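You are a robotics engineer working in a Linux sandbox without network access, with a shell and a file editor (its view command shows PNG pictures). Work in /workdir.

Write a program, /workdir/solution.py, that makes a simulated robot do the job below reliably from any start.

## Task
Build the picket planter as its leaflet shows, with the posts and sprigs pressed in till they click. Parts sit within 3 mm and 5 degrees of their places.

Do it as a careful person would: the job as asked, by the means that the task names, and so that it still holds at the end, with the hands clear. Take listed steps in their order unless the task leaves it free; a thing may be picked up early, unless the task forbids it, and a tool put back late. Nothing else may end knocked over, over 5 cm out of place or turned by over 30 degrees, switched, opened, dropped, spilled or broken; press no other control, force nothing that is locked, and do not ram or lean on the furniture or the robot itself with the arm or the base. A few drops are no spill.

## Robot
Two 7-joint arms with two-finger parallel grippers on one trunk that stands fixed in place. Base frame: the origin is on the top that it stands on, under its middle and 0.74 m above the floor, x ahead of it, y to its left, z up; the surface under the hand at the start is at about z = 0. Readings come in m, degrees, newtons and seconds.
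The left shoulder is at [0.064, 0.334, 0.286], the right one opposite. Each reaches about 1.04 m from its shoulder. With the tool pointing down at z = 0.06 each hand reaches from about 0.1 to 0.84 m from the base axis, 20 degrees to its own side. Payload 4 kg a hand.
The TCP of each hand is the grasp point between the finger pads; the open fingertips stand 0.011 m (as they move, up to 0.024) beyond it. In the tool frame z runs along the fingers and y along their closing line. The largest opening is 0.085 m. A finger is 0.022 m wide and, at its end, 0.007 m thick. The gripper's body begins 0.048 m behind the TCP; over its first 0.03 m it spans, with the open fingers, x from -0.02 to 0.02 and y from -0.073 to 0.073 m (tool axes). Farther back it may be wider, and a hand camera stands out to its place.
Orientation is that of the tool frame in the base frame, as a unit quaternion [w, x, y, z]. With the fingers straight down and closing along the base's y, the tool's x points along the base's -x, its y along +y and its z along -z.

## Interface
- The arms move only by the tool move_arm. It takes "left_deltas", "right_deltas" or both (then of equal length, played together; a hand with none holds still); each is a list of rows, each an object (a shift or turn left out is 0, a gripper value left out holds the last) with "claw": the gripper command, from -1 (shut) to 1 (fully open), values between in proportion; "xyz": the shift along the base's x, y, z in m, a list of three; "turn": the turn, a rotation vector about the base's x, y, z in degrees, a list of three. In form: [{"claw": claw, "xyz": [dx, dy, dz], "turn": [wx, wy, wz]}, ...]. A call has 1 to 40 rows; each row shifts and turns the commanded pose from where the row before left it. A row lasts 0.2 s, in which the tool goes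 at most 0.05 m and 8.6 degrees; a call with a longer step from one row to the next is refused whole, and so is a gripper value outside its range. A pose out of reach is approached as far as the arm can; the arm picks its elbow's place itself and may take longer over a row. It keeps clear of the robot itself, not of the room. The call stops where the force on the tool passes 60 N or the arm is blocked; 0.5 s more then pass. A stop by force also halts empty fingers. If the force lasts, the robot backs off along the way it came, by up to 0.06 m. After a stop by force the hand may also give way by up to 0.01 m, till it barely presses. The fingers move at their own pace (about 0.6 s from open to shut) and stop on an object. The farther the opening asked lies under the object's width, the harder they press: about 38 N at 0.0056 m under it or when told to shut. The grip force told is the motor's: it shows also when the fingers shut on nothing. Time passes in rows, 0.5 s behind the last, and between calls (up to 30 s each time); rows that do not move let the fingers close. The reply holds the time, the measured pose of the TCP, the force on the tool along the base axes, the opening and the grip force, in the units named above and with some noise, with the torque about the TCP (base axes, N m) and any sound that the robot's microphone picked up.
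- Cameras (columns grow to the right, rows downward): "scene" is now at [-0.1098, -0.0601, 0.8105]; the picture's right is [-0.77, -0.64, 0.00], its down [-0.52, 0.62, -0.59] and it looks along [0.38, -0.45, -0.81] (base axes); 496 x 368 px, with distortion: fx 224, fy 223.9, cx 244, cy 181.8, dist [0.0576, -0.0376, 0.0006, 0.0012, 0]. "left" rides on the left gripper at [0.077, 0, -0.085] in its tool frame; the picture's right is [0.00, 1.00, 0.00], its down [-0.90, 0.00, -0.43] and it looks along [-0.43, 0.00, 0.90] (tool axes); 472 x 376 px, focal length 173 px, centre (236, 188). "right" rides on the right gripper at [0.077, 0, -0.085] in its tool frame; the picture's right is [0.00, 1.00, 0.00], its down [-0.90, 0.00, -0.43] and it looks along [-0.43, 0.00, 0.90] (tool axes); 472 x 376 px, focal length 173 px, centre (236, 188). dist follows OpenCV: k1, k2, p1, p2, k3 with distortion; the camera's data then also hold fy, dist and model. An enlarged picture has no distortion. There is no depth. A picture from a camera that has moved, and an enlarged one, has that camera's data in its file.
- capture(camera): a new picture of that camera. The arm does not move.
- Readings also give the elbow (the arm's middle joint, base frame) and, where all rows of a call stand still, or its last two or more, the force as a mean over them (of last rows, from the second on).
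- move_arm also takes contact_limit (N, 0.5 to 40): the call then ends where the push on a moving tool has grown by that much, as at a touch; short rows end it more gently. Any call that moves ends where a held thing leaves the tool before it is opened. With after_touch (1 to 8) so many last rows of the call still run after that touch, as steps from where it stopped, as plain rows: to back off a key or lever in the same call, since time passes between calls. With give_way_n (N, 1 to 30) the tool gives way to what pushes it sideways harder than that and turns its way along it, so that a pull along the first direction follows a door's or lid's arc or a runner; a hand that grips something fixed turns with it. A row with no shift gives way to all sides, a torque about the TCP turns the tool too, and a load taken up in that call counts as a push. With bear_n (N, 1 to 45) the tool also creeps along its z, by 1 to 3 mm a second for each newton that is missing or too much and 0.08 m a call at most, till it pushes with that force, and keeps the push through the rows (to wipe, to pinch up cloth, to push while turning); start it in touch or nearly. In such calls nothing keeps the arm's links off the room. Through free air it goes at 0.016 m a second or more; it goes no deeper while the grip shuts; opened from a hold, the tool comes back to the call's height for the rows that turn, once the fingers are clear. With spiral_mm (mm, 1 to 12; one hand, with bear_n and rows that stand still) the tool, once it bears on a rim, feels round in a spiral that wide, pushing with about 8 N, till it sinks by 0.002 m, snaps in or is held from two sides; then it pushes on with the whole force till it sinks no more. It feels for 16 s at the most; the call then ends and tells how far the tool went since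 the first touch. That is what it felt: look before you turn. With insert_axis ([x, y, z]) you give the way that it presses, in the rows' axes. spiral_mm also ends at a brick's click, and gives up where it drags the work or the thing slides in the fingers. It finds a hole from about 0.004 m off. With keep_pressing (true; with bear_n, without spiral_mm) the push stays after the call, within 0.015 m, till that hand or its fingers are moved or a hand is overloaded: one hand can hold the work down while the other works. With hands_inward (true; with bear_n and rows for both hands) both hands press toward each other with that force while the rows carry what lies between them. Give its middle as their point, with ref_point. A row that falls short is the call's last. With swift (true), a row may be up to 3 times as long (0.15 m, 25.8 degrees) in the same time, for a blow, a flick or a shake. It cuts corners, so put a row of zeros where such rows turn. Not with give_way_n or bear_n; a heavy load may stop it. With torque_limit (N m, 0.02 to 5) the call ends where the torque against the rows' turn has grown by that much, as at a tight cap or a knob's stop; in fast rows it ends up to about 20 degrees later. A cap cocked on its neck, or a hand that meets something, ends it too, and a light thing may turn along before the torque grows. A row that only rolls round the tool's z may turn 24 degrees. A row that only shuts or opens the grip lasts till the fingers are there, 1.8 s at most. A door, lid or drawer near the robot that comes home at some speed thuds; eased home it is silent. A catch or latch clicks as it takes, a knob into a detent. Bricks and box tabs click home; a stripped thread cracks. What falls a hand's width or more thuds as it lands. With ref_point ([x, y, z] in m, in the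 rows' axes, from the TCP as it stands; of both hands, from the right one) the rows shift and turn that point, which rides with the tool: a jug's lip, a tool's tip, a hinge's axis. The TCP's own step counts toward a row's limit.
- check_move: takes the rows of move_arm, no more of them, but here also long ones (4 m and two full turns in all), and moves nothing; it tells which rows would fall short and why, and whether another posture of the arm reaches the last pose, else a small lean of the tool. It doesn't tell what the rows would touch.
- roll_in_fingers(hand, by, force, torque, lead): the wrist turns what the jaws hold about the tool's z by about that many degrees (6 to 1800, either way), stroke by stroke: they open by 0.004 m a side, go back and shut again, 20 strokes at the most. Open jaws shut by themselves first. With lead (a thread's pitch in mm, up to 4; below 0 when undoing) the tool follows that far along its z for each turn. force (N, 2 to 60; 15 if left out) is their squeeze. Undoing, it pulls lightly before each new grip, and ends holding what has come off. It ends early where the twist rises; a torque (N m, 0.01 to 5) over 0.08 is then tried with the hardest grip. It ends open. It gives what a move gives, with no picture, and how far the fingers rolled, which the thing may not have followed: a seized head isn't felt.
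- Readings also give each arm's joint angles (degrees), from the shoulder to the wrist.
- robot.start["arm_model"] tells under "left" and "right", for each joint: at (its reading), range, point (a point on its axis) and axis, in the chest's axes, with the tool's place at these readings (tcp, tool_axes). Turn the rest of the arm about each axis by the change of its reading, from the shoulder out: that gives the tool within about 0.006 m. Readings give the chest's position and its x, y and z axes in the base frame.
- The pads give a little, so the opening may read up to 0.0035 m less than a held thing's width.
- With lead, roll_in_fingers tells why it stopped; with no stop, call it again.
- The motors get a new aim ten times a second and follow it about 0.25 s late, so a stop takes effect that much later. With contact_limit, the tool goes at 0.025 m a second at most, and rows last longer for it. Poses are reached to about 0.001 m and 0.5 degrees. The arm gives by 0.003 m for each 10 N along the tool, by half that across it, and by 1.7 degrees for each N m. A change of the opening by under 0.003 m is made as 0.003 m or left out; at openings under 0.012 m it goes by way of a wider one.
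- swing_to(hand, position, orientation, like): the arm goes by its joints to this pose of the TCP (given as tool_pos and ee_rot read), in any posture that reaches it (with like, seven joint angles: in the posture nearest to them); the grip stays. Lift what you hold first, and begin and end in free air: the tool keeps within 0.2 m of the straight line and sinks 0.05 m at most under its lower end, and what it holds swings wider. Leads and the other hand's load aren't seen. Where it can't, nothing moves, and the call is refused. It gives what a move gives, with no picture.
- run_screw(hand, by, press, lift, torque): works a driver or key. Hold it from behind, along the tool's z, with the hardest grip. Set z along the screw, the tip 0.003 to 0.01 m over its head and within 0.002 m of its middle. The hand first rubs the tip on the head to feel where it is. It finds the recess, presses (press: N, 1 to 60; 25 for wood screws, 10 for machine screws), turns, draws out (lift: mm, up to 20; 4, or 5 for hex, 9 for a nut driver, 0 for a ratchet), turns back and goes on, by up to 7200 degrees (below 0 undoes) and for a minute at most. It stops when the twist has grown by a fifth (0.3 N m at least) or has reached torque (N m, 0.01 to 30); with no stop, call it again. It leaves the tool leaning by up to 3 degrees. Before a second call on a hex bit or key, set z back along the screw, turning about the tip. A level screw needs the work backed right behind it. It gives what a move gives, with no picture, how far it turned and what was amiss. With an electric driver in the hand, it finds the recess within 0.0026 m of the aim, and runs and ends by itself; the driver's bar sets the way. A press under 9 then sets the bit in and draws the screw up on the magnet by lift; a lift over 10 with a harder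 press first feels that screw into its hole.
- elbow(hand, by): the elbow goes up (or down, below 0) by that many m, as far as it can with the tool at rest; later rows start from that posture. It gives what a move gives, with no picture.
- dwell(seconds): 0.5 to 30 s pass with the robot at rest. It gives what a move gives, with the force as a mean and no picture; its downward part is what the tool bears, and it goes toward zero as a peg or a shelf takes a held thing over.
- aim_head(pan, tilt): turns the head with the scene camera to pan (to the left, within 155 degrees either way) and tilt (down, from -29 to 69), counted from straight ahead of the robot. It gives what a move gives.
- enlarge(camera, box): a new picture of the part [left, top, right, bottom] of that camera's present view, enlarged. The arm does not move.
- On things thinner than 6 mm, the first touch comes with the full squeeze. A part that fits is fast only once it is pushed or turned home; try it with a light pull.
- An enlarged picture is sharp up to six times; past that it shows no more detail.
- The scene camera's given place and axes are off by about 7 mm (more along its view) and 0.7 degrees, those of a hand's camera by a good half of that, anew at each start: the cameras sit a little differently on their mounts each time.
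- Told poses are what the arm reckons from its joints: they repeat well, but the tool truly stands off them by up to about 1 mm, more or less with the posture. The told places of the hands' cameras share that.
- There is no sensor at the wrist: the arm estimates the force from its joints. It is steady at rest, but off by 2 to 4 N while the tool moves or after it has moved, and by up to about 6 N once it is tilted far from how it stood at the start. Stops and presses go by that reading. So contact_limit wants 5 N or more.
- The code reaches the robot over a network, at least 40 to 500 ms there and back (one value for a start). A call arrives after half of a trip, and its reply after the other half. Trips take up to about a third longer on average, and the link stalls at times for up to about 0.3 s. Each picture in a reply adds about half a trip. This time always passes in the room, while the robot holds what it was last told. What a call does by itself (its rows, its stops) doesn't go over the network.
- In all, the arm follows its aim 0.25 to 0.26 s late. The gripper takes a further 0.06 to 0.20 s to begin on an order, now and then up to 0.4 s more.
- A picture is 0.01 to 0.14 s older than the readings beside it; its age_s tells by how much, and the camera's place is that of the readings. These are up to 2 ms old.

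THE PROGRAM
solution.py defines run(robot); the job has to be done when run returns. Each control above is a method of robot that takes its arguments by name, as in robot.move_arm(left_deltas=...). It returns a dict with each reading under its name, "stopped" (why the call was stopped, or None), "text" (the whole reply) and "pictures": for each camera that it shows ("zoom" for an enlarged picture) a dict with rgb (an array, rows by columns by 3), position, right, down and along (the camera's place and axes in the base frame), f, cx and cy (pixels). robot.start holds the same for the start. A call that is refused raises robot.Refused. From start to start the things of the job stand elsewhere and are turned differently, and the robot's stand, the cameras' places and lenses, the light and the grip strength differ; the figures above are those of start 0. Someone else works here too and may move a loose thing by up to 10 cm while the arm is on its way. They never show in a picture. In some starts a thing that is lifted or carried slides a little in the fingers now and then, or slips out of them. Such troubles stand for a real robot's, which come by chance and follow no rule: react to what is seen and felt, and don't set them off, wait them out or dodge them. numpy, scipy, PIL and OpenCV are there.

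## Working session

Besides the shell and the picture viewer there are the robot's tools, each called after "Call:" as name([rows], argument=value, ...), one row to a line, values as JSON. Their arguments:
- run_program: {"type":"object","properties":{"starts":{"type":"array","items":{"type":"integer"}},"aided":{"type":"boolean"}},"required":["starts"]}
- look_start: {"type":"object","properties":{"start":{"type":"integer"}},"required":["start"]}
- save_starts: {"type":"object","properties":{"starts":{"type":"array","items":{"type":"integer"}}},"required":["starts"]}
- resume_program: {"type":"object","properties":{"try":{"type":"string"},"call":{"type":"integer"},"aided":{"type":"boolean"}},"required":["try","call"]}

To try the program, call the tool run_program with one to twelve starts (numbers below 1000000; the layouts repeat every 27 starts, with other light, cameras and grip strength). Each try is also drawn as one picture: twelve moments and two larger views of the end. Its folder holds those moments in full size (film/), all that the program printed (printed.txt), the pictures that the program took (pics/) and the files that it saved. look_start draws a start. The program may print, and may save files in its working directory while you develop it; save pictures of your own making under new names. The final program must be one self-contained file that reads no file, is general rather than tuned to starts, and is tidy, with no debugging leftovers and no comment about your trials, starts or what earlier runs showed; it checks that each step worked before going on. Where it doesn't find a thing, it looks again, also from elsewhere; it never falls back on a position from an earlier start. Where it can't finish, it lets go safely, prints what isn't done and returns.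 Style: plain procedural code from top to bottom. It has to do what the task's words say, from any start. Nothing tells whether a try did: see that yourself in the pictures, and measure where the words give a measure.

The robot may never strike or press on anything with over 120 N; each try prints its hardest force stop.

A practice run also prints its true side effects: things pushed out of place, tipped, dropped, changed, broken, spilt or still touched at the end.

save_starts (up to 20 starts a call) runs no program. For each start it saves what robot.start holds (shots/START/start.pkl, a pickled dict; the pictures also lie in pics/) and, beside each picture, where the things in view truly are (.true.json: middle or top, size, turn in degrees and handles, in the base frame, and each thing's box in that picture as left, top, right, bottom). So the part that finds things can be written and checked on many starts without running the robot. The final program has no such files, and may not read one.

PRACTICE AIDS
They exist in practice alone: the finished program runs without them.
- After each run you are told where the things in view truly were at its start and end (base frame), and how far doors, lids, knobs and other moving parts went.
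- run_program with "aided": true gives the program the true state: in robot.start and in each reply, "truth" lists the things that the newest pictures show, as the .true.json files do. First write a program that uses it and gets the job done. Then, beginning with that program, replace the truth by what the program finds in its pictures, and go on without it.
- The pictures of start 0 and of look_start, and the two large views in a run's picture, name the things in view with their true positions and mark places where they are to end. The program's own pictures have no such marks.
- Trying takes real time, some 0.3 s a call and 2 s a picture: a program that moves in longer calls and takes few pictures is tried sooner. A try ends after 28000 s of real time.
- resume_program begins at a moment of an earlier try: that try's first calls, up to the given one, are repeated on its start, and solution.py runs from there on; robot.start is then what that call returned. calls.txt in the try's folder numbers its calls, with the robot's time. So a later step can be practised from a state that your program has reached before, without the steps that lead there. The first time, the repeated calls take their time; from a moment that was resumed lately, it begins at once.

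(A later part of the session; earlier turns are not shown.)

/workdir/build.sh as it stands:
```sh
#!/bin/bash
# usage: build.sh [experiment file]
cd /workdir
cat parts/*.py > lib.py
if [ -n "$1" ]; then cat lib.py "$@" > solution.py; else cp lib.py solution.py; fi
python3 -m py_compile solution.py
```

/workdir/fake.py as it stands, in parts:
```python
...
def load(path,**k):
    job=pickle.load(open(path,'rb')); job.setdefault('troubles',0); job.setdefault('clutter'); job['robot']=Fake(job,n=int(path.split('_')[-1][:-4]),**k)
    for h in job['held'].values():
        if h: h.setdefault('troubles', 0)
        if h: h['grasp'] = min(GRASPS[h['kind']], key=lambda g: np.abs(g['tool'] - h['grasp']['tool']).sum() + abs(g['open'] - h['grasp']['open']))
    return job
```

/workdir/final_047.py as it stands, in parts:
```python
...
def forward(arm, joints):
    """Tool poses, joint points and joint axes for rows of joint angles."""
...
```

```bash
cd /workdir && cat > tmp/w5.py <<'E'
import pickle,sys
sys.path.insert(0,'.')
import numpy as np
import final_047 as S
rows,cons=pickle.load(open('tmp/rows2.pkl','rb'))
np.set_printoptions(precision=1,suppress=True,linewidth=220)
R=[r for r,c in zip(rows,cons) if c and not r['stopped']]
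mj=np.array([np.abs(r['end']-r['start']).max() for r in R]); dt=np.array([r['dt'] for r in R])
A=np.polyfit(mj,dt,1)
for _ in range(4):
    res=dt-np.polyval(A,mj); k=np.abs(res)<0.6; A=np.polyfit(mj[k],dt[k],1)
print(len(R),A, np.percentile(res,[1,50,90,99]))
def feats(r):
    tools,pts,_=S.forward(r['arm'],np.linspace(r['start'],r['like'],21))
    p=tools[:,:3,3]
    speed=np.linalg.norm(np.diff(p,axis=0),axis=1).sum()
    return dict(len=r['len'],arc=speed,stray=r['stray'],turn=r['turn'],sink=min(p[0,2],p[-1,2])-p[:,2].min(),rise=p[:,2].max()-max(p[0,2],p[-1,2]),zmin=p[:,2].min(),elb=pts[:,3,2].min())
for i in np.argsort(-res)[:45]:
    r=R[i]; f=feats(r)
    print(r['run'][5:],r['n'],r['hand'][0],'res %.1f dt %.1f mj %.0f'%(res[i],dt[i],mj[i]),' '.join('%s %.2f'%kv for kv in f.items()),(r['like']-r['start']).round(0))
E
python3 tmp/w5.py
```

```text
4820 [0.  0.9] [-0.5  0.   0.3  1. ]
029_start41 467 l res 4.9 dt 11.7 mj 120 len 0.32 arc 0.32 stray 0.12 turn 118.10 sink 0.00 rise 0.02 zmin 0.26 elb 0.65 [  4.  10.  50.   8. 119.  -5.  10.]
034_start28 428 r res 3.4 dt 7.6 mj 68 len 0.41 arc 0.41 stray 0.10 turn 150.35 sink 0.00 rise 0.00 zmin 0.30 elb 0.55 [ 27.  55.  -9.  -4. -49.  -4.  68.]
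028_start21 564 l res 3.2 dt 9.1 mj 101 len 0.07 arc 0.07 stray 0.01 turn 119.01 sink 0.00 rise 0.00 zmin 0.20 elb 0.64 [  4.  -1.   3.  -4.  16.  15. 102.]
028_start3 488 r res 3.0 dt 6.7 mj 56 len 0.37 arc 0.37 stray 0.05 turn 59.08 sink 0.00 rise 0.00 zmin 0.23 elb 0.70 [ 47. -17.   3. -14. -56.  32. -21.]
034_start27 382 l res 2.9 dt 7.8 mj 81 len 0.47 arc 0.47 stray 0.07 turn 118.24 sink 0.00 rise 0.00 zmin 0.95 elb 0.67 [-22.  -9.  49.  11. -35.  29.  80.]
034_start43 588 l res 2.9 dt 5.8 mj 41 len 0.13 arc 0.13 stray 0.03 turn 67.02 sink 0.00 rise 0.00 zmin 0.39 elb 0.66 [ -7.  15.  -1.  -8.  41. -29.  28.]
034_start34 585 l res 2.6 dt 5.7 mj 46 len 0.70 arc 0.70 stray 0.12 turn 104.89 sink 0.00 rise 0.00 zmin 0.20 elb 0.64 [ 10.   4.  -3.  46. -11.  44. -33.]
029_start35 356 r res 2.5 dt 6.0 mj 52 len 0.39 arc 0.39 stray 0.06 turn 77.63 sink 0.02 rise 0.00 zmin 0.23 elb 0.69 [ 23.  28. -16.  -2. -15.  31. -53.]
029_start37 335 r res 2.5 dt 7.4 mj 82 len 0.43 arc 0.43 stray 0.09 turn 158.82 sink 0.00 rise 0.00 zmin 0.15 elb 0.61 [ 62. -36.   0. -15. -15. -12.  82.]
034_start43 347 l res 2.4 dt 7.0 mj 74 len 0.25 arc 0.25 stray 0.03 turn 133.73 sink 0.00 rise 0.00 zmin 0.32 elb 0.63 [-10. -28. -23.  28.  36.   7.  74.]
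034_start31 465 l res 2.4 dt 6.4 mj 62 len 0.23 arc 0.23 stray 0.06 turn 103.83 sink 0.00 rise 0.00 zmin 0.30 elb 0.62 [ -1.   5. -27. -14. -37. -62. -58.]
028_start21 726 r res 2.3 dt 8.4 mj 105 len 0.22 arc 0.22 stray 0.04 turn 103.63 sink 0.00 rise 0.03 zmin 0.29 elb 0.61 [  12.  -65.  -50.  -33.    7.   36. -107.]
029_start45 515 l res 2.3 dt 5.6 mj 48 len 0.57 arc 0.57 stray 0.09 turn 91.62 sink 0.03 rise 0.00 zmin 0.22 elb 0.64 [  2.  21.  38.  -1.  37.  41. -48.]
028_start23 348 r res 2.3 dt 5.1 mj 39 len 0.52 arc 0.53 stray 0.12 turn 105.94 sink 0.00 rise 0.00 zmin 0.24 elb 0.67 [ 11. -28.  -5. -32.  40. -24.  19.]
034_start52 324 l res 2.1 dt 6.7 mj 75 len 0.31 arc 0.31 stray 0.04 turn 128.99 sink 0.00 rise 0.00 zmin 0.31 elb 0.70 [-24. -11. -20.  -3.  75.  15.  61.]
034_start31 172 l res 2.0 dt 5.2 mj 46 len 0.71 arc 0.71 stray 0.11 turn 73.32 sink 0.00 rise 0.00 zmin 0.31 elb 0.63 [ -1.  41.  -0.  24.  42. -47.  15.]
029_start47 493 l res 2.0 dt 4.9 mj 42 len 0.35 arc 0.35 stray 0.05 turn 81.52 sink 0.00 rise 0.00 zmin 0.29 elb 0.48 [-17. -29.  23. -18.  42.  35.  10.]
029_start29 607 l res 1.8 dt 7.9 mj 105 len 0.36 arc 0.36 stray 0.06 turn 145.91 sink 0.00 rise 0.00 zmin 0.29 elb 0.50 [  9.  24.  -4. -51.  17. -60. 105.]
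034_start33 481 l res 1.8 dt 11.2 mj 172 len 0.31 arc 0.31 stray 0.02 turn 158.50 sink 0.00 rise 0.00 zmin 0.27 elb 0.70 [-29.   4.  -1.   6.  12.  -8. 173.]
029_start37 620 r res 1.7 dt 7.0 mj 88 len 0.26 arc 0.27 stray 0.12 turn 87.42 sink 0.00 rise 0.00 zmin 0.16 elb 0.59 [-17. -10. -24. -26. -90.  64.  26.]
034_start49 295 r res 1.6 dt 4.8 mj 47 len 0.37 arc 0.37 stray 0.05 turn 87.68 sink 0.02 rise 0.00 zmin 0.25 elb 0.64 [ 16.  31. -10.  11. -43.  11. -48.]
028_start3 427 r res 1.5 dt 4.6 mj 44 len 0.51 arc 0.51 stray 0.11 turn 114.63 sink 0.00 rise 0.00 zmin 0.31 elb 0.66 [ 21. -37.  10. -41. -42. -19. -29.]
029_start45 435 l res 1.5 dt 5.1 mj 56 len 0.19 arc 0.19 stray 0.04 turn 62.98 sink 0.00 rise 0.00 zmin 0.30 elb 0.49 [  6.  -4.   0. -17. -35. -55. -20.]
029_start45 325 r res 1.5 dt 12.4 mj 204 len 0.15 arc 0.15 stray 0.02 turn 216.73 sink 0.00 rise 0.00 zmin 0.22 elb 0.66 [  5.  30.  -7. -17.  15.  27. 204.]
034_start43 758 r res 1.4 dt 4.5 mj 44 len 0.42 arc 0.42 stray 0.06 turn 86.49 sink 0.00 rise 0.00 zmin 0.39 elb 0.67 [ 29.  44.  37.  -5.  -6. -33. -42.]
034_start31 618 l res 1.3 dt 4.0 mj 36 len 0.09 arc 0.09 stray 0.01 turn 58.48 sink 0.00 rise 0.00 zmin 0.22 elb 0.65 [-12.   1.   0.   2.  35. -13.  35.]
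034_start49 633 r res 1.3 dt 4.2 mj 40 len 0.36 arc 0.36 stray 0.02 turn 77.04 sink 0.00 rise 0.00 zmin 0.25 elb 0.69 [  6. -11.   1.  37. -36.  10. -40.]
034_start72 464 l res 1.3 dt 3.8 mj 32 len 0.15 arc 0.15 stray 0.01 turn 50.62 sink 0.00 rise 0.00 zmin 0.30 elb 0.48 [ 16.   6.  -1. -25. -16. -18. -32.]
034_start40 389 l res 1.3 dt 5.2 mj 61 len 0.49 arc 0.49 stray 0.07 turn 47.69 sink 0.00 rise 0.00 zmin 0.08 elb 0.59 [-4. 61. 11. -3.  5.  0. 50.]
028_start19 644 l res 1.3 dt 4.8 mj 53 len 0.14 arc 0.14 stray 0.01 turn 62.02 sink 0.00 rise 0.00 zmin 0.23 elb 0.67 [ 5. -6. 19. -3. 52.  1. 13.]
029_start45 564 l res 1.3 dt 4.6 mj 50 len 0.37 arc 0.37 stray 0.06 turn 113.82 sink 0.00 rise 0.00 zmin 0.23 elb 0.68 [11.  4. -2.  2. 43. 45. 51.]
029_start36 139 l res 1.2 dt 3.2 mj 23 len 0.37 arc 0.37 stray 0.02 turn 45.09 sink 0.00 rise 0.00 zmin 0.61 elb 0.65 [  3.  -8. -20.  -5.  25. -16.   9.]
034_start40 837 r res 1.1 dt 2.7 mj 14 len 0.20 arc 0.20 stray 0.01 turn 29.20 sink 0.00 rise 0.00 zmin 0.29 elb 0.71 [-30.   2. -41.  13.   3.  13.  -8.]
029_start36 81 l res 1.1 dt 3.9 mj 38 len 0.53 arc 0.53 stray 0.11 turn 91.31 sink 0.00 rise 0.00 zmin 0.40 elb 0.64 [-10.  18.  41.  19. -28.  38.  21.]
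028_start1 309 r res 1.1 dt 4.3 mj 46 len 0.31 arc 0.32 stray 0.06 turn 51.37 sink 0.00 rise 0.00 zmin 0.18 elb 0.64 [  0. -26.  44. -40. -46.  46.  16.]
034_start27 383 l res 1.1 dt 5.7 mj 75 len 0.68 arc 0.68 stray 0.11 turn 88.07 sink 0.00 rise 0.00 zmin 0.85 elb 0.70 [-14.  -7.   5.  75.  19. -24. -41.]
029_start38 492 l res 1.1 dt 4.0 mj 41 len 0.63 arc 0.63 stray 0.11 turn 83.39 sink 0.00 rise 0.00 zmin 0.27 elb 0.71 [-51.  -1.   6. -18.   1. -41.   3.]
028_start1 25 l res 1.1 dt 2.9 mj 19 len 0.25 arc 0.25 stray 0.01 turn 12.71 sink 0.00 rise 0.00 zmin 0.32 elb 0.65 [ 19.  14.   1.  -0.  -2.  -9. -17.]
028_start21 418 l res 1.1 dt 4.9 mj 59 len 0.60 arc 0.60 stray 0.08 turn 85.12 sink 0.00 rise 0.00 zmin 0.83 elb 0.68 [ 11. -36.  50.  13. -63. -28. -17.]
029_start41 382 l res 1.1 dt 7.7 mj 116 len 0.27 arc 0.27 stray 0.04 turn 177.06 sink 0.00 rise 0.00 zmin 0.30 elb 0.68 [ -1.  -9. -38.  -4.  52.  14. 114.]
029_start36 502 r res 1.1 dt 4.2 mj 45 len 0.66 arc 0.66 stray 0.11 turn 85.67 sink 0.00 rise 0.01 zmin 1.03 elb 0.70 [-11.  -0.  14.  39.  -4.  45. -34.]
029_start36 143 l res 1.1 dt 3.1 mj 23 len 0.18 arc 0.18 stray 0.01 turn 29.47 sink 0.00 rise 0.00 zmin 0.93 elb 0.65 [ -9.   4.   9.   8. -20.  20.  -1.]
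034_start72 20 r res 1.1 dt 10.3 mj 169 len 0.05 arc 0.05 stray 0.00 turn 189.15 sink 0.00 rise 0.00 zmin 0.28 elb 0.64 [ 11.  20.  -1.   0.   9.  -4. 170.]
034_start51 545 r res 1.1 dt 4.5 mj 52 len 0.44 arc 0.44 stray 0.03 turn 46.66 sink 0.00 rise 0.00 zmin 0.16 elb 0.54 [ 39.  16.  30. -13.  16. -53.  15.]
028_start1 322 r res 1.1 dt 5.7 mj 76 len 0.37 arc 0.37 stray 0.07 turn 104.52 sink 0.00 rise 0.00 zmin 0.50 elb 0.55 [-38. -39.  21.  11.  76.   2.   2.]
```

```bash
cd /workdir && ls runs | tail -12; d=$(ls -d runs/048*126); ls $d; sed -n '515,530p' $d/calls.txt | cut -c1-400; cat $d/printed.txt; cat exp/dev.py | head -80
```

```text
047_start119
047_start120
047_start121
047_start122
047_start123
048_start124
048_start125
048_start126
049_start126
050_start126
051_start126
052_start126
calls.txt
film
film.png
pics
printed.txt
solution.py
515 1324.6 s move_arm
516 1327.7 s move_arm
517 1329.0 s move_arm
518 1330.6 s move_arm
519 1331.8 s move_arm
520 1338.0 s swing_to
521 1339.2 s swing_to
522 1340.3 s swing_to
523 1345.5 s swing_to
524 1350.4 s move_arm
525 1355.0 s swing_to
526 1355.1 s enlarge
527 1361.4 s swing_to
528 1361.6 s enlarge
529 1364.5 s swing_to
530 1364.7 s enlarge
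Trouble: the fingers met something on their way to the part.
Trouble: the blossom is not where it was.
Trouble: the blossom is not where it was.
Trouble: the right arm was stopped on its way: stopped (right hand): the force on the tool passed its limit at 69 N (the readings are from after the stop); the commanded pose is now the measured one.
The planter is built.


# ======== development harness
import pickle, time, os, sys, traceback
np.set_printoptions(precision=4, suppress=True, linewidth=200)
class Spy:
    def __init__(s, robot, calls=0):
        s.r = robot; s.calls = calls; s.start = robot.start; s.Refused = robot.Refused; s.truth = robot.start.get('truth', []); s.spent = {}; s.t = 0
    def __getattr__(s, k):
        f = getattr(s.r, k)
        def g(**a):
            s.calls += 1; t = time.time()
            if k == 'swing_to':
                rd = JOB['job']['readings']; entry = dict(n=s.calls, hand=a['hand'], start=np.array(rd[a['hand'] + '_joint angles']), like=np.array(a['like']), other=np.array(rd[OTHER[a['hand']] + '_joint angles']), end=None); SWINGS.append(entry)
            try: r = f(**a)
            except s.Refused as e:
                print('   #%d %s REFUSED %s' % (s.calls, k, e), *([entry['start'].round(0), entry['like'].round(0)] if k == 'swing_to' else [])); raise
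            finally: s.spent[k] = s.spent.get(k, 0) + time.time() - t
            if k == 'swing_to':
                entry.update(end=np.array(r[a['hand'] + '_joint angles']), stopped=r.get('stopped'), dt=r['time'] - s.t, text=r['text'][:300])
                if np.abs(entry['end'] - entry['like']).max() > 12: print('   #%d OFF' % s.calls, a['hand'], entry['start'].round(0), entry['like'].round(0), entry['end'].round(0))
            s.last = r; s.t = r.get('time', s.t)
            if r.get('pictures') and 'truth' in r: s.truth = r['truth']
            snd = r.get('heard')
            if r.get('stopped') or snd: print('   #%d %s t=%.0f stopped=%s %s' % (s.calls, k, s.t, (r.get('stopped') or '-').replace('the force on the tool changed by as much as was asked', 'touch').split('; the commanded')[0], snd or ''))
            return r
        return g
def snapshot(job, tag=''):
    name = 'job_%d.pkl' % job['robot'].calls
    pickle.dump({k: v for k, v in job.items() if k != 'robot'}, open(name, 'wb'))
def restore(robot, path):
    job = pickle.load(open(path, 'rb')); job.setdefault('troubles', 0); job.setdefault('clutter'); job['robot'] = Spy(robot, int(path.split('_')[-1][:-4])); JOB['job'] = job
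    for h in job['held'].values():
        if h: h.setdefault('troubles', 0)
        if h: h['grasp'] = min(GRASPS[h['kind']], key=lambda g: np.abs(g['tool'] - h['grasp']['tool']).sum() + abs(g['open'] - h['grasp']['open']))
    return job
def state(job, h):
    r = job['readings']; return '%s %s op %.4f gf %.0f F %s M %s' % (h, r[h+'_tool_pos'], r[h+'_opening'], r[h+'_grasp_force'], r[h+'_contact_force'], r[h+'_moment'])
def keep(view, name):
    pickle.dump(dict({k: v for k, v in view.items() if k not in ('colours', 'slopes', 'edge_distance')}, truth=JOB['job']['robot'].truth), open(name + '.pkl', 'wb'))
def fr(F):
    if F is None: return 'None'
    return '%s %s' % ((F[:3, 3] * 1000).round(1), Rotation.from_matrix(F[:3, :3]).as_euler('ZYX', degrees=True).round(1))
JOB = {}; SWINGS = []
CENTRE = {'tall': .0985, 'short': .0795, 'blossom': .0825, 'post': .0525, 'panel': .049, 'base': 0.026}
def truth_of(kind, F):
    c = carry(F, [0, 0, CENTRE[kind]])
    T = [t for t in JOB['job']['robot'].truth if kind in t['name']]
    if not T: return ''
    t = min(T, key=lambda t: np.linalg.norm(c - t['centre']))
    return 'err %s tilt %s/%.0f' % ((1000 * (c - t['centre'])).round(1), t['tilt'], angle_between(F[:3, 2], Z))
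def lean_of(g): return int(round(np.degrees(np.arctan2(-g['tool'][0,2],-g['tool'][2,2]))))
def opt(o): return '%s%s%d/%d' % (o['hand'][0].upper(), o['grasp']['zone'][0], lean_of(o['grasp']), 1000 * o['grasp']['open'])
def trace():
    g = globals(); T0 = time.time()
    def now(): r = JOB['job']['robot']; return '#%d t=%.0f real=%.0f' % (r.calls, r.t, time.time() - T0)
    def wrap(name, after=None, before=None):
        f = g[name]
        def w(*a, **k):
            if before: before(*a, **k)
            t = time.time(); r = f(*a, **k); JOB.setdefault('spent', {}); JOB['spent'][name] = JOB['spent'].get(name, 0) + time.time() - t
            if after: after(r, *a, **k)
            return r
        g[name] = w
    nj = g['new_job']
    def new(robot):
        JOB['job'] = nj(Spy(robot)); return JOB['job']
    g['new_job'] = new
    wrap('close_up', lambda v, job, *a, **k: keep(v, 'v%d' % job['robot'].calls))
    wrap('refit', lambda r, job, part, views, *a, **k: print('  refit #%d' % JOB['job']['robot'].calls, part['kind'], fr(part['frame']), '%.2f' % r, truth_of(part['kind'], part['frame'])))
    wrap('fit_shape', lambda r, *a, **k: JOB.update(share=r[1]))
    wrap('fit_part', lambda r, *a, **k: JOB.update(share=r[1]))
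    wrap('fit_share', lambda r, *a, **k: print('  one view %.2f' % r))
    mg = g['measure_grip']; wrap('creep', lambda r, job, hand, T: print('   creep', ((tool_pose(job, hand) - T)[:3, 3] * 1000).round(1), rotation_between(T[:3, :3], tool_pose(job, hand)[:3, :3]).round(2)))
    def measure(job, hand, views, *a):
        g0 = job['held'][hand]['grip']; r = mg(job, hand, views, *a); h = job['held'][hand]
        print('  grip #%d' % job['robot'].calls, fr(following(h['kind'], np.eye(4), inverse(g0) @ h['grip'])), '%s share %.2f op %.4f' % (r, JOB['shares'].pop() if JOB.get('shares') else 0, opening(job, hand)), truth_of(h['kind'], held_frame(job, hand)))
        return r
    g['measure_grip'] = measure
    def sighted(ok, job, hand, place, *a, **k):
```

```bash
cd /workdir && cat > exp/e53.py <<'E'

def run(robot):
    for k, v in robot.start.items():
        if k not in ('pictures', 'arm_model', 'text'): print(k, v)
E
./build.sh exp/e53.py; tail -5 solution.py; cat runs/049_start126/printed.txt | head -40
```

```text
    print("Not done, still to be set in: " + ", ".join(left) if left else "The planter is built.")

def run(robot):
    for k, v in robot.start.items():
        if k not in ('pictures', 'arm_model', 'text'): print(k, v)
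{'stopped': 'stopped (right hand): the force on the tool passed its limit at 75 N (the readings are from after the stop); the commanded pose is now the measured one', 'text': 'time: 1344.6\nleft_tool_pos: [0.3238, 0.328, 0.6635]\nleft_ee_rot: [0.047, 0.908, 0.106, 0.403]\nleft_contact_force: [0.6, 0.1, 0.2]\nleft_moment: [-0.26, -0.24, -0.09]\nleft_opening: 0.0228\nleft_grasp_force: 0.1\nleft_joint angles: [0.6, -27.9, -0.1, 75.1, 0.4, 84.9, -13.8]\nleft_elbow: [-0.1371, 0.3372, 0.6579]\nright_tool_pos: [0.6746, -0.2673, 0.5512]\nright_ee_rot: [0.524, -0.526, 0.574, -0.345]\nright_contact_force: [-26.6, -4.8, 37.9]\nright_moment: [-0.99, 7.73, 0.81]\nright_opening: 0.0056\nright_grasp_force: 31.0\nright_joint angles: [64.7, 1.3, 64.7, 106.1, -115.6, 10.2, 12.7]\nright_elbow: [0.075, -0.3201, 0.7061]\nchest position: [0.0002, 0.0001, 0.2858]\nchest axes: [[1.0, 0.0001, -0.0001], [-0.0001, 1.0, -0.0009], [0.0001, 0.0009, 1.0]]\nhead pan, tilt: [-31.4, 52.1]\nstops so far: 1, the hardest at 75 N\nstopped (right hand): the force on the tool passed its limit at 75 N (the readings are from after the stop); the commanded pose is now the measured one', 'time': 1344.6, 'left_tool_pos': [0.3238, 0.328, 0.6635], 'left_ee_rot': [0.047, 0.908, 0.106, 0.403], 'left_contact_force': [0.6, 0.1, 0.2], 'left_moment': [-0.26, -0.24, -0.09], 'left_opening': 0.0228, 'left_grasp_force': 0.1, 'left_joint angles': [0.6, -27.9, -0.1, 75.1, 0.4, 84.9, -13.8], 'left_elbow': [-0.1371, 0.3372, 0.6579], 'right_tool_pos': [0.6746, -0.2673, 0.5512], 'right_ee_rot': [0.524, -0.526, 0.574, -0.345], 'right_contact_force': [-26.6, -4.8, 37.9], 'right_moment': [-0.99, 7.73, 0.81], 'right_opening': 0.0056, 'right_grasp_force': 31.0, 'right_joint angles': [64.7, 1.3, 64.7, 106.1, -115.6, 10.2, 12.7], 'right_elbow':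 [0.075, -0.3201, 0.7061], 'chest position': [0.0002, 0.0001, 0.2858], 'chest axes': [[1.0, 0.0001, -0.0001], [-0.0001, 1.0, -0.0009], [0.0001, 0.0009, 1.0]], 'head pan, tilt': [-31.4, 52.1], 'stops so far': '1, the hardest at 75 N', 'stopped (right hand)': 'the force on the tool passed its limit at 75 N (the readings are from after the stop); the commanded pose is now the measured one'}
[{'name': 'planter base', 'centre': [0.245, -0.365, 0.026], 'size': [0.168, 0.168, 0.052], 'yaw': -90.0, 'tilt': 0, 'foot_top_z': [0.0, 0.052]}, {'name': 'fence panel', 'centre': [0.245, -0.293, 0.068], 'size': [0.133, 0.008, 0.098], 'yaw': 0.0, 'tilt': 0, 'foot_top_z': [0.019, 0.117]}, {'name': 'fence panel', 'centre': [0.317, -0.365, 0.068], 'size': [0.133, 0.008, 0.098], 'yaw': 89.0, 'tilt': 0, 'foot_top_z': [0.019, 0.117]}, {'name': 'fence panel', 'centre': [0.245, -0.437, 0.068], 'size': [0.133, 0.008, 0.098], 'yaw': -180.0, 'tilt': 0, 'foot_top_z': [0.019, 0.117]}, {'name': 'fence panel', 'centre': [0.173, -0.365, 0.068], 'size': [0.133, 0.008, 0.098], 'yaw': -90.0, 'tilt': 0, 'foot_top_z': [0.019, 0.117]}, {'name': 'corner post', 'centre': [0.317, -0.437, 0.057], 'size': [0.018, 0.018, 0.103], 'yaw': -180.0, 'tilt': 0, 'foot_top_z': [0.005, 0.108]}, {'name': 'corner post', 'centre': [0.317, -0.293, 0.057], 'size': [0.018, 0.018, 0.103], 'yaw': 179.0, 'tilt': 0, 'foot_top_z': [0.005, 0.108]}, {'name': 'corner post', 'centre': [0.173, -0.292, 0.057], 'size': [0.018, 0.018, 0.103], 'yaw': -90.0, 'tilt': 0, 'foot_top_z': [0.005, 0.108]}, {'name': 'tall mandarin sprig', 'centre': [0.245, -0.365, 0.129], 'size': [0.052, 0.052, 0.197], 'yaw': 4.0, 'tilt': 0, 'foot_top_z': [0.03, 0.227]}, {'name': 'blossom sprig', 'centre': [0.671, -0.241, 0.548], 'size': [0.052, 0.052, 0.165], 'yaw': 179.0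, 'tilt': 73, 'foot_top_z': [0.49, 0.607]}, {'name': 'blossom sprig', 'centre': [0.245, -0.419, 0.113], 'size': [0.052, 0.052, 0.165], 'yaw': 115.0, 'tilt': 0, 'foot_top_z': [0.03, 0.196]}, {'name': 'short mandarin sprig', 'centre': [0.448, -0.517, 0.025], 'size': [0.052, 0.052, 0.159], 'yaw': -143.0, 'tilt': 91, 'foot_top_z': [-0.01, 0.061]}, {'name': 'short mandarin sprig', 'centre': [0.23, -0.595, 0.086], 'size': [0.052, 0.052, 0.159], 'yaw': 90.0, 'tilt': 0, 'foot_top_z': [0.006, 0.165]}, {'name': 'short mandarin sprig', 'centre': [0.398, -0.662, 0.025], 'size': [0.052, 0.052, 0.159], 'yaw': 62.0, 'tilt': 91, 'foot_top_z': [-0.01, 0.061]}, {'name': 'short mandarin sprig', 'centre': [0.309, -0.642, 0.029], 'size': [0.052, 0.052, 0.159], 'yaw': 30.0, 'tilt': 96, 'foot_top_z': [-0.014, 0.072]}]
```

Call:
resume_program(try="048_start126", call=520)

```text
start 126: the program ran to its end; ended at 1337 s after 0 calls; force stops 0; side effects: pp sprig1 is still touched; picture: runs/053_start126/film.png
truly, at the start (base frame, m): planter base middle [0.245, -0.364, 0.026], turned -90.0 degrees; fence panel middle [0.307, -0.161, 0.053], turned -87.0 degrees; fence panel middle [0.357, -0.158, 0.053], turned -87.0 degrees; fence panel middle [0.407, -0.155, 0.053], turned -87.0 degrees; fence panel middle [0.457, -0.152, 0.053], turned -87.0 degrees; corner post middle [0.249, -0.102, 0.058], turned -87.0 degrees; corner post middle [0.251, -0.144, 0.058], turned -87.0 degrees; corner post middle [0.254, -0.186, 0.058], turned -87.0 degrees; corner post middle [0.256, -0.228, 0.058], turned -87.0 degrees; tall mandarin sprig middle [0.454, -0.409, 0.017], turned -102.0 degrees; blossom sprig middle [0.207, -0.662, 0.018], turned 91.0 degrees; blossom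 sprig middle [0.086, -0.523, 0.027], turned -138.0 degrees; short mandarin sprig middle [0.448, -0.517, 0.025], turned -143.0 degrees; short mandarin sprig middle [0.23, -0.595, 0.086], turned 90.0 degrees; short mandarin sprig middle [0.398, -0.662, 0.025], turned 62.0 degrees; short mandarin sprig middle [0.31, -0.642, 0.029], turned 30.0 degrees
truly, at the end (base frame, m): planter base middle [0.245, -0.365, 0.026], turned -90.0 degrees; fence panel middle [0.245, -0.293, 0.068], turned 0.0 degrees; fence panel middle [0.317, -0.365, 0.068], turned 89.0 degrees; fence panel middle [0.245, -0.437, 0.068], turned -180.0 degrees; fence panel middle [0.173, -0.365, 0.068], turned -90.0 degrees; corner post middle [0.317, -0.437, 0.057], turned -180.0 degrees; corner post middle [0.317, -0.293, 0.057], turned 179.0 degrees; corner post middle [0.173, -0.436, 0.057], turned -91.0 degrees; corner post middle [0.173, -0.292, 0.057], turned -90.0 degrees; tall mandarin sprig middle [0.245, -0.365, 0.129], turned 4.0 degrees; blossom sprig middle [0.193, -0.679, 0.114], turned 101.0 degrees; blossom sprig middle [0.245, -0.419, 0.113], turned 115.0 degrees; short mandarin sprig middle [0.448, -0.517, 0.025], turned -143.0 degrees; short mandarin sprig middle [0.23, -0.595, 0.086], turned 90.0 degrees; short mandarin sprig middle [0.398, -0.662, 0.025], turned 62.0 degrees; short mandarin sprig middle [0.309, -0.642, 0.029], turned 30.0 degrees
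stopped None
time 1337.3
left_tool_pos [0.3227, 0.3284, 0.6644]
left_ee_rot [0.047, 0.908, 0.105, 0.404]
left_contact_force [-1.2, 0.2, -1.1]
left_moment [-0.23, -0.49, -0.03]
left_opening 0.0228
left_grasp_force 0.1
left_joint angles [0.7, -28.0, 0.1, 75.0, 0.4, 85.0, -13.7]
left_elbow [-0.1371, 0.3382, 0.6569]
right_tool_pos [0.1696, -0.6762, 0.1263]
right_ee_rot [-0.039, -0.017, 0.987, -0.157]
right_contact_force [-0.6, -0.9, 1.2]
right_moment [0.15, -0.02, 0.12]
right_opening 0.005
right_grasp_force 29.3
right_joint angles [74.4, -23.1, 130.0, 133.7, -115.3, -33.6, 5.6]
right_elbow [0.032, -0.4891, 0.6751]
chest position [0.0001, -0.0001, 0.2858]
chest axes [[1.0, 0.0, 0.0], [0.0, 1.0, 0.0], [0.0, 0.0, 1.0]]
head pan, tilt [-31.4, 52.1]
```

```bash
cd /workdir && cp final_047.py solution.py && cat parts/70_hold.py parts/72_take.py parts/74_set.py parts/80_main.py
```

```text
# ---------------------------------------------------------------- looking at what a hand holds

TRIES_PER_HOLD = 4


def holding_hand(job):
    return next((hand for hand in HANDS if job["held"][hand]), None)


def held_frame(job, hand):
    return tool_pose(job, hand) @ job["held"][hand]["grip"]


def extent(kind, frame):
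    return carry(frame, MODELS[kind]["balls"][:, :3])


def following(kind, before, after):
    """The move that takes a part from one frame to another by the least turn that its symmetry allows."""
    if kind in SPRIG_LEAVES:
        return pose(after[:3, 3], axes_along(after[:3, 2], before[:3, 0])) @ inverse(before)
    return max(after @ turns_of(kind) @ inverse(before), key=np.trace)


def pinch_frame(job, hand):
    return tool_pose(job, hand) @ pose((fingertip(job["held"][hand]["grasp"]["width"]) - 0.01) * Z)


def fit_held(job, hand, views, slack):
    """Fits the held part to the views; gives its frame and the share of edges that fit, 0 if the colours disagree.

    Mostly a part can slide, and turn about the closing line. A sprig is a little squashed."""
    kind, fingers, frame = job["held"][hand]["kind"], pinch_frame(job, hand), held_frame(job, hand)
    pinch = carry(inverse(frame), fingers[:3, 3])
    basis = pose(carry(frame, pinch * [kind == "panel", 0, 1]),
                 axes_along(frame[:3, 2], np.cross(fingers[:3, 1], frame[:3, 2])))
    across = basis[:3, 1] @ frame[:3, :3]
    squash = (kind in SPRIG_LEAVES) * SPRIG_GIVE / (opening(job, hand) + SPRIG_GIVE)
    frame, share = fit_part(views, kind, frame @ pose(rot=np.eye(3) - squash * np.outer(across, across)),
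                            slack * np.array([4, 3, 4, 3, 5, 3]), basis, int(600 * slack ** 2))
    frame = pose(frame[:3, 3], axes_along(frame[:3, 2], frame[:3, 0]))
    return frame, share * (colour_scores(views, frame, MODELS[kind]["samples"]) > 0.3)


def has_lost(job, hand):
    return opening(job, hand) < 0.002


def check_hold(job, hand):
    if has_lost(job, hand):
        raise Trouble(f"the {job['held'][hand]['kind']} has slipped out")


def measure_grip(job, hand, views, wary=False):
    """Works out from the views how the part sits in the fingers now; tells whether they show it well enough for that.

    Among other parts, whose edges can mislead, it is `wary`: it takes only small and clear corrections."""
    check_hold(job, hand)
    frame, share = fit_held(job, hand, views, 1)
    if share < 0.6 and not wary:
        far_frame, far_share = fit_held(job, hand, views, 3.5)
        if far_share > share + 0.1:
            frame, share = far_frame, far_share
    if share < (0.4 if wary else GOOD_FIT):
        return False
    job["held"][hand]["grip"] = inverse(tool_pose(job, hand)) @ frame
    return True


def seek_in_fingers(job, hand):
    """Finds roughly, by its colours, a part that has swung round in the fingers; such a hold is given up."""
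    held, fingers, before = job["held"][hand], pinch_frame(job, hand), held_frame(job, hand)
    views = [close_up(job, camera, patch(fingers[:3, 3], 0.16, 0.16)) for camera in HANDS]
    for part in built_parts(job) + job["loose"]:
        views = without(views, part["kind"], part["frame"])
    samples, frame = MODELS[held["kind"]].get("lying", MODELS[held["kind"]]["samples"]), before
    for spread in ((12, 1, 12, 25, 150, 25), (4, 0, 4, 8, 8, 8)):
        frame = best_frames(views, varied(fingers, frame, job["rng"].uniform(-1, 1, (30000, 6)) * in_steps(spread)),
                            samples, 1)[0]
    if colour_scores(views, frame, samples) > colour_scores(views, before, samples) + 0.25:
        held.update(grip=inverse(tool_pose(job, hand)) @ frame, troubles=TRIES_PER_HOLD)


def watch(job, hand, points, avoid, screens):
    """Brings the other hand's camera to where it sees these points from the side that this hand's can't judge."""
    side = unit(tool_pose(job, hand)[:3, 1] * [1, 1, 0])
    toward = [0.7 * Z + side, 0.7 * Z - side]
    swing(job, OTHER[hand], outlooks(job, OTHER[hand], points, 0.27, toward=toward, avoid=avoid, screens=screens))


# ---------------------------------------------------------------- picking up, passing over and laying down

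def refit(job, part, views, reach=10):
    """Fits a loose part to new views near where it was; gives the share of its edges that fit."""
    kind, frame = part["kind"], part["frame"]
    for view in views:
        view["hiders"] = placed_pieces(job["base"], planter_shape(job)["pieces"])
    if kind not in SPRIG_LEAVES:
        tip = 1.5 if "slot" in part else 4
        frame, share = fit_shape(MODELS[kind]["shape"], frame, views, (reach, reach, tip, tip, tip, reach * 0.6),
                                 pose(carry(frame, MODELS[kind]["middle"])))
    elif is_upright(part):
        frame, share = fit_sprig(views, kind, frame, (6, 6, 4, 3, 3))
    else:
        frame, share = fit_lying(views, kind, frame, reach)
    if share > GOOD_FIT:
        part["frame"] = frame
    return share


def study(job, hand, part):
    """Looks closely at a part that lies, a little from its side; by this hand's camera if it can. Gives the view."""
    kind, middle = part["kind"], carry(part["frame"], MODELS[part["kind"]]["middle"])
    points, side = extent(kind, part["frame"]), axes_along(Z, part["frame"][:3, 2])[:, 1]
    side = side * np.sign(side @ ((0.3, job["edge"] + 0.6, 0) - middle))
    for camera in (hand, OTHER[hand]):
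        park(job, OTHER[camera])
        choices = outlooks(job, camera, points, 0.22, toward=[Z + 0.55 * side], screens=obstacles(job, part)[1:])
        if choices:
            break
    swing(job, camera, choices)
    view = close_up(job, camera, points, 0.04)
    if refit(job, part, [view], 14) < GOOD_FIT:
        raise Trouble(f"the {kind} is not where it was")
    return view


def reach_in(job, hand, tool):
    """Brings the open fingers round a part, gently."""
    travel(job, hand, backed(tool, 0.035))
    glide(job, hand, tool, 0.003, contact_limit=7)
    if np.linalg.norm(tool_pose(job, hand)[:3, 3] - tool[:3, 3]) > 0.004:
        glide(job, hand, backed(tool, 0.07))
        raise Trouble("the fingers met something on their way to the part")


def take_hold(job, hand, kind, frame, grasp):
    set_fingers(job, hand, 0)
    if not 0.5 * grasp["width"] < opening(job, hand) < grasp["width"] + 0.005:
        set_fingers(job, hand, grasp["open"])
        glide(job, hand, backed(job["aim"][hand], 0.07))
        raise Trouble(f"the fingers did not shut on the {kind}")
    grip = inverse(tool_pose(job, hand)) @ frame
    job["held"][hand] = {"kind": kind, "grasp": grasp, "grip": shifted(grip, -carry(grip, grasp["pinch"]) * Y),
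                         "troubles": 0}


def let_go(job, hand, back=0.07):
    """Opens the fingers a little and draws them back along their length."""
    held, job["held"][hand] = job["held"][hand], None
    set_fingers(job, hand, held["grasp"]["open"] - 0.003)
    glide(job, hand, backed(job["aim"][hand], back), 0.015)


def line_up(job, option, views):
    """Brings the open hand before the part and looks at it again; gives the tool pose at which to grasp it."""
    hand, part = option["hand"], option["part"]
    park(job, OTHER[hand])
    set_fingers(job, hand, option["grasp"]["open"])
    go_to(job, hand, option["way"], obstacles(job, part, option["give"]) + other_arm(job, hand))
    views.append(close_up(job, hand, extent(part["kind"], part["frame"]), 0.035))
    share = refit(job, part, views, 8 if len(views) > 1 else 10)
    if share < GOOD_FIT or fit_share(part["kind"], part["frame"], views[-1]) < 0.75 * GOOD_FIT:
        raise Trouble(f"the {part['kind']} is not where it was")
    return following(part["kind"], option["frame"], part["frame"]) @ option["tool"]


def pick_up(job, option):
    part = option["part"]
    views = [] if is_upright(part) else [study(job, option["hand"], part)]
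    for _ in range(3):
        if views:
            option = best_pick(job, part, option["ends"], (option["give"], option["give"] + 0.003)) or option
        hand, grasp = option["hand"], option["grasp"]
        job["failed"].append(option["tool"])
        tool = line_up(job, option, views)
        job["failed"].pop()
        solids = obstacles(job, part, option["give"] + 0.002)
        if gaps(place_balls(tool, hand_balls(grasp["open"])), solids).min() > -0.0015:
            break
    job["failed"].append(tool)
    reach_in(job, hand, tool)
    take_hold(job, hand, part["kind"], part["frame"], grasp)
    job["loose"] = [other for other in job["loose"] if other is not part]
    travel(job, hand, shifted(tool, 0.02 * Z), 0.005)
    travel(job, hand, shifted(tool, lift_for(part) * Z))
    check_hold(job, hand)
    job["failed"].pop()


def pass_over(job, giver, grasp):
    """The other hand takes the held part over, with this grasp."""
    taker, kind = OTHER[giver], job["held"][giver]["kind"]
    joints, planned, tool = plan_pass(job, giver, grasp)
    park(job, taker)
    swing(job, giver, [joints])
    before = held_frame(job, giver)
    tool = following(kind, planned, before) @ tool
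    set_fingers(job, taker, grasp["open"])
    go_to(job, taker, [backed(tool, 0.08), tool])
    if not measure_grip(job, giver, [close_up(job, hand, extent(kind, before), 0.03) for hand in HANDS]):
        seek_in_fingers(job, giver)
        raise Trouble(f"the {kind} is not as it was in the fingers")
    frame = held_frame(job, giver)
    reach_in(job, taker, following(kind, before, frame) @ tool)
    take_hold(job, taker, kind, frame, grasp)
    let_go(job, giver)
    check_hold(job, taker)


def lay_down(job, hand):
    """Lays the held part on a free spot of the table."""
    kind, option = job["held"][hand]["kind"], rest_option(job, hand)
    if option is None:
        raise Trouble(f"there is no free spot for the {kind}")
    park(job, OTHER[hand])
    go_to(job, hand, option["way"])
    if not glide(job, hand, shifted(option["tool"], 0.02 * Z), 0.005, contact_limit=7)["stopped"]:
        glide(job, hand, shifted(option["tool"], -0.003 * Z), 0.002, contact_limit=6)
    job["loose"].append({"kind": kind, "frame": held_frame(job, hand)})
    let_go(job, hand)


# ---------------------------------------------------------------- setting parts in

ENTRY = {"post": POST_PEG, "panel": 0.084, **dict.fromkeys(SPRIG_LEAVES, SPRIG_PEG)}


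def aim_points(job, hand, place):
    hole = carry(job["base"], PLACES[place][1][:3, 3] * [0.6, 0.6, 0] + 0.04 * Z)
    return np.vstack([extent(PLACES[place][0], held_frame(job, hand)), patch(hole, 0.07)])


def align(job, views, planter, place, hiders):
    """Corrects each view's camera by how it sees the planter round this place."""
    base = job["base"]
    for view in views:
        seen, _ = fit_shape(planter, base, [view], (2.5, 2.5, 2.5, 0.15, 0.15, 0.3),
                            base @ pose(PLACES[place][1][:3, 3] + 0.04 * Z), hiders, 150)
        view.update(frame=base @ inverse(seen) @ view["frame"], hiders=placed_pieces(base, planter["pieces"]))


def sight_part(job, hand, place, wary=False):
    """Sees the held part together with the planter, with both hands' cameras; tells whether the part was made out."""
    views = [close_up(job, camera, aim_points(job, hand, place)) for camera in (hand, OTHER[hand])]
    planter = planter_shape(job)
    hiders = placed_pieces(held_frame(job, hand), MODELS[PLACES[place][0]]["shape"]["pieces"])
    base, share = fit_shape(planter, job["base"], views, (5, 5, 1, 0.2, 0.2, 2), hiders=hiders, tries=500)
    if share < GOOD_FIT:
        raise Trouble("the planter is not where it was")
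    job["base"] = levelled(base)
    align(job, views, planter, place, hiders)
    return measure_grip(job, hand, views, wary)


def home_pose(job, hand, place):
    """The tool pose at which the held part is home."""
    kind, frame = PLACES[place]
    return following(kind, held_frame(job, hand), job["base"] @ frame) @ tool_pose(job, hand)


def press(job, hand):
    """Pushes straight down, ever harder, till the part clicks or slides in the fingers, or the push is at its limit."""
    along = tool_pose(job, hand)[:3, 2]
    idle, height = force(job, hand)[2], tool_pose(job, hand)[2, 3]
    for _ in range(14):
        if job["clicked"] or force(job, hand)[2] - idle > 44 or tool_pose(job, hand)[2, 3] < height - 0.006:
            break
        if glide(job, hand, shifted(job["aim"][hand], -0.0008 * (Z + along * along[2])), 0.001)["stopped"]:
            break
    glide(job, hand, tool_pose(job, hand))


def hover(job, hand, place):
    """Brings the held part over its place, with the other hand looking on."""
    held = job["held"][hand]
    kind, screens = held["kind"], [solid for part in built_parts(job) for solid in part_solids(part)]
    for _ in range(3):
        option = place_option(job, hand, place, held["grasp"], obstacles(job), held["grip"])
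        if option is None:
            break
        park(job, OTHER[hand])
        go_to(job, hand, option["way"])
        lowered = settle(job["arms"][hand], [joint_angles(job, hand)], option["tool"])[0][0]
        at_entry = extent(kind, shifted(option["tool"], (ENTRY[kind] + 0.009) * Z) @ held["grip"])
        watch(job, hand, np.vstack([extent(kind, held_frame(job, hand)), at_entry, at_entry]),
              arm_solids(job["arms"][hand], lowered, carried_balls(job, hand)), screens)
        if not sight_part(job, hand, place):
            seek_in_fingers(job, hand)
            raise Trouble(f"the {kind} is not as it was in the fingers")
        if np.all(np.abs(pose_error(home_pose(job, hand, place), option["tool"])) < in_steps((9, 9, 9, 5, 5, 5))):
            return
    raise Trouble(f"the {kind} can't be set in as it is held")


def feel_for_hole(job, hand):
    """Lets a post that bears on the rim of its hole feel its way in."""
    command(job, "move_arm", **{hand + "_deltas": [{"xyz": [0, 0, 0]}] * 2}, bear_n=14, spiral_mm=3,
            insert_axis=[0, 0, -1])
    job["aim"][hand] = tool_pose(job, hand)


def lower_in(job, hand, place):
    """Lowers the part into its place; where it lands on a rim, lifts it, looks again and tries a little aside."""
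    kind, home = PLACES[place][0], home_pose(job, hand, place)
    entry = ENTRY[kind] * Z
    travel(job, hand, shifted(home, max(hover_shift(job, place)[2], ENTRY[kind] + 0.015) * Z), 0.015)
    for misses in range(3 if kind in SPRIG_LEAVES else 6):
        travel(job, hand, shifted(home, entry + 0.009 * Z), 0.005, contact_limit=8)
        sight_part(job, hand, place, wary=True)
        home = home_pose(job, hand, place)
        aside = 0.0013 * (misses > 1) * turn(Z, 90 * misses) @ X
        for height in (0.0055, 0.002):
            creep(job, hand, shifted(home, aside + entry + height * Z))
        if kind == "panel":
            glide(job, hand, shifted(home, aside + 0.008 * Z), 0.003, contact_limit=9)
        if kind != "panel" or tool_pose(job, hand)[2, 3] < home[2, 3] + 0.01:
            glide(job, hand, shifted(home, aside - 0.004 * Z), 0.0015, contact_limit=8)
        if kind == "post" and not job["clicked"] and tool_pose(job, hand)[2, 3] > home[2, 3] + 0.005:
            feel_for_hole(job, hand)
        if job["clicked"] or tool_pose(job, hand)[2, 3] < home[2, 3] + 0.005:
            return
        rise = home[2, 3] + ENTRY[kind] + 0.013 - job["aim"][hand][2, 3]
        glide(job, hand, shifted(job["aim"][hand], rise * Z), 0.01)
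    raise Trouble(f"the {kind} did not go in")


def press_from_above(job, place):
    """Presses a part home with the tips of the shut fingers."""
    option = press_option(job, place)
    if option is None:
        return
    hand = option["hand"]
    park(job, OTHER[hand])
    set_fingers(job, hand, 0)
    go_to(job, hand, option["way"])
    glide(job, hand, option["way"][-1], 0.002, contact_limit=7)
    if PLACES[place][0] != "panel":
        press(job, hand)
    glide(job, hand, option["way"][0], 0.015)


def is_seated(job, place, proud=0.002):
    """Whether the hands' cameras see the part at its place, or no higher above it than `proud`."""
    kind, frame = PLACES[place]
    home, shape = job["base"] @ frame, MODELS[kind]["shape"]
    views = [close_up(job, camera, extent(kind, home), 0.03) for camera in HANDS]
    align(job, views, planter_shape(but_for(job, place)), place, placed_pieces(home, shape["pieces"]))
    seen, share = fit_part(views, kind, home, (2, 2, 8, 1.5, 4, 1.5), home)
    amiss = np.abs(extent(kind, seen) - extent(kind, home))
    return share > GOOD_FIT and amiss[:, 2].mean() < proud and amiss.max() < proud + 0.004


def set_in(job, hand, place):
    """Puts the held part in. A post or sprig is home once it has clicked, a panel once it is seen to be down."""
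    kind = PLACES[place][0]
    hover(job, hand, place)
    job["clicked"] = False
    lower_in(job, hand, place)
    if kind != "panel":
        press(job, hand)
        if not job["clicked"] and not is_seated(job, place, 0.007):
            glide(job, hand, shifted(job["aim"][hand], 0.06 * Z), 0.01)
            raise Trouble(f"the {kind} is not in its hole")
    job["built"].append(place)
    let_go(job, hand, 0.06)
    for _ in range(2):
        if is_seated(job, place) if kind == "panel" else job["clicked"]:
            return
        press_from_above(job, place)
    if not job["clicked"] and not is_seated(job, place):
        job["built"].remove(place)
        raise Trouble(f"the {kind} is not home")
    if not job["clicked"] and kind != "panel":
        print(f"The {kind} is seen to be home, but no click was heard.")


# ---------------------------------------------------------------- the job

def open_places(job):
    """The places still to be filled in the leaflet's present step."""
    left = [place for place in range(len(PLACES)) if place not in job["built"]]
    return [place for place in left if PLACES[place][0] == PLACES[left[0]][0]]


def next_step(job):
    """Does one thing: picks a part up, passes it to the other hand, sets it in, or lays it down.

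    Each trouble puts another place first, and counts against the present hold."""
    hand, places = holding_hand(job), np.roll(open_places(job), -job["troubles"]).tolist()
    if hand is None:
        pick_up(job, choose_pick(job, places[0]))
        return
    held = job["held"][hand]
    for place in places if held["kind"] == PLACES[places[0]][0] and held["troubles"] < TRIES_PER_HOLD else []:
        ends = [end for end in place_options(job, place) if end["hand"] != hand or end["grasp"] is not held["grasp"]]
        direct = held["grasp"]["final"] and place_option(job, hand, place, held["grasp"], obstacles(job), held["grip"])
        if direct:
            ends.append(dict(direct, cost=direct["cost"] + 0.7 * held["troubles"]))
        route = best_route(held["kind"], [{"hand": hand, "grasp": held["grasp"], "cost": 0}], ends)
        if route:
            passes = route[2]
            if passes:
                pass_over(job, hand, passes[0]["grasp"])
            else:
                set_in(job, hand, place)
            return
    lay_down(job, hand)


def draw_back(job, hand):
    """Gets a hand from among the things into free air: straight up if it holds a part, else along its fingers."""
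    tool = job["aim"][hand] = tool_pose(job, hand)
    balls = place_balls(tool, carried_balls(job, hand))
    if job["held"][hand]:
        if gaps(balls, obstacles(job)).min() < 0.04:
            glide(job, hand, shifted(tool, 0.1 * Z), 0.005, contact_limit=15)
    elif gaps(balls, obstacles(job) + other_arm(job, hand)).min() < 0.005:
        glide(job, hand, backed(tool, 0.06), 0.005, contact_limit=15)


def free_hands(job):
    """Sees whether a held part is still there, and gets both hands into free air, an empty one first."""
    for hand in HANDS:
        if job["held"][hand] and has_lost(job, hand):
            job["held"][hand] = None
    for hand in sorted(HANDS, key=lambda hand: hand == holding_hand(job)):
        draw_back(job, hand)


def recover(job):
    """After trouble: frees the hands and looks where everything is now."""
    free_hands(job)
    survey_again(job)


def attempt(job, step, *arguments):
    """Runs a step and tells whether it worked. If not, prints why and counts that, also against the present hold."""
    try:
        step(job, *arguments)
    except (Trouble, ValueError, job["robot"].Refused) as trouble:
        print(f"Trouble: {trouble}.")
        for counter in filter(None, (job, *job["held"].values())):
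            counter["troubles"] += 1
        return False
    return True


def build(job):
    """Goes on step by step till the planter is built, or till too much has failed since the last part went in."""
    steps, went_well = 0, True
    while open_places(job) and job["troubles"] < 10 and steps < 40:
        count = len(job["built"])
        went_well = (went_well or attempt(job, recover)) and attempt(job, next_step)
        steps += 1
        if len(job["built"]) > count:
            job["troubles"] = steps = 0


def leave_off(job):
    """Lays down what a hand still holds, and takes both hands well away."""
    for _ in range(3):
        attempt(job, free_hands)
        if holding_hand(job):
            attempt(job, lay_down, holding_hand(job))
        if not holding_hand(job) and all([attempt(job, park, hand) for hand in HANDS]):
            return


def run(robot):
    job = new_job(robot)
    if any(attempt(job, first_survey, slant) for slant in (0, 0, 20, 30, 10)):
        build(job)
    if job["edge"] is not None:
        leave_off(job)
    left = [kind for place, (kind, _) in enumerate(PLACES) if place not in job["built"]]
    print("Not done, still to be set in: " + ", ".join(left) if left else "The planter is built.")
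```

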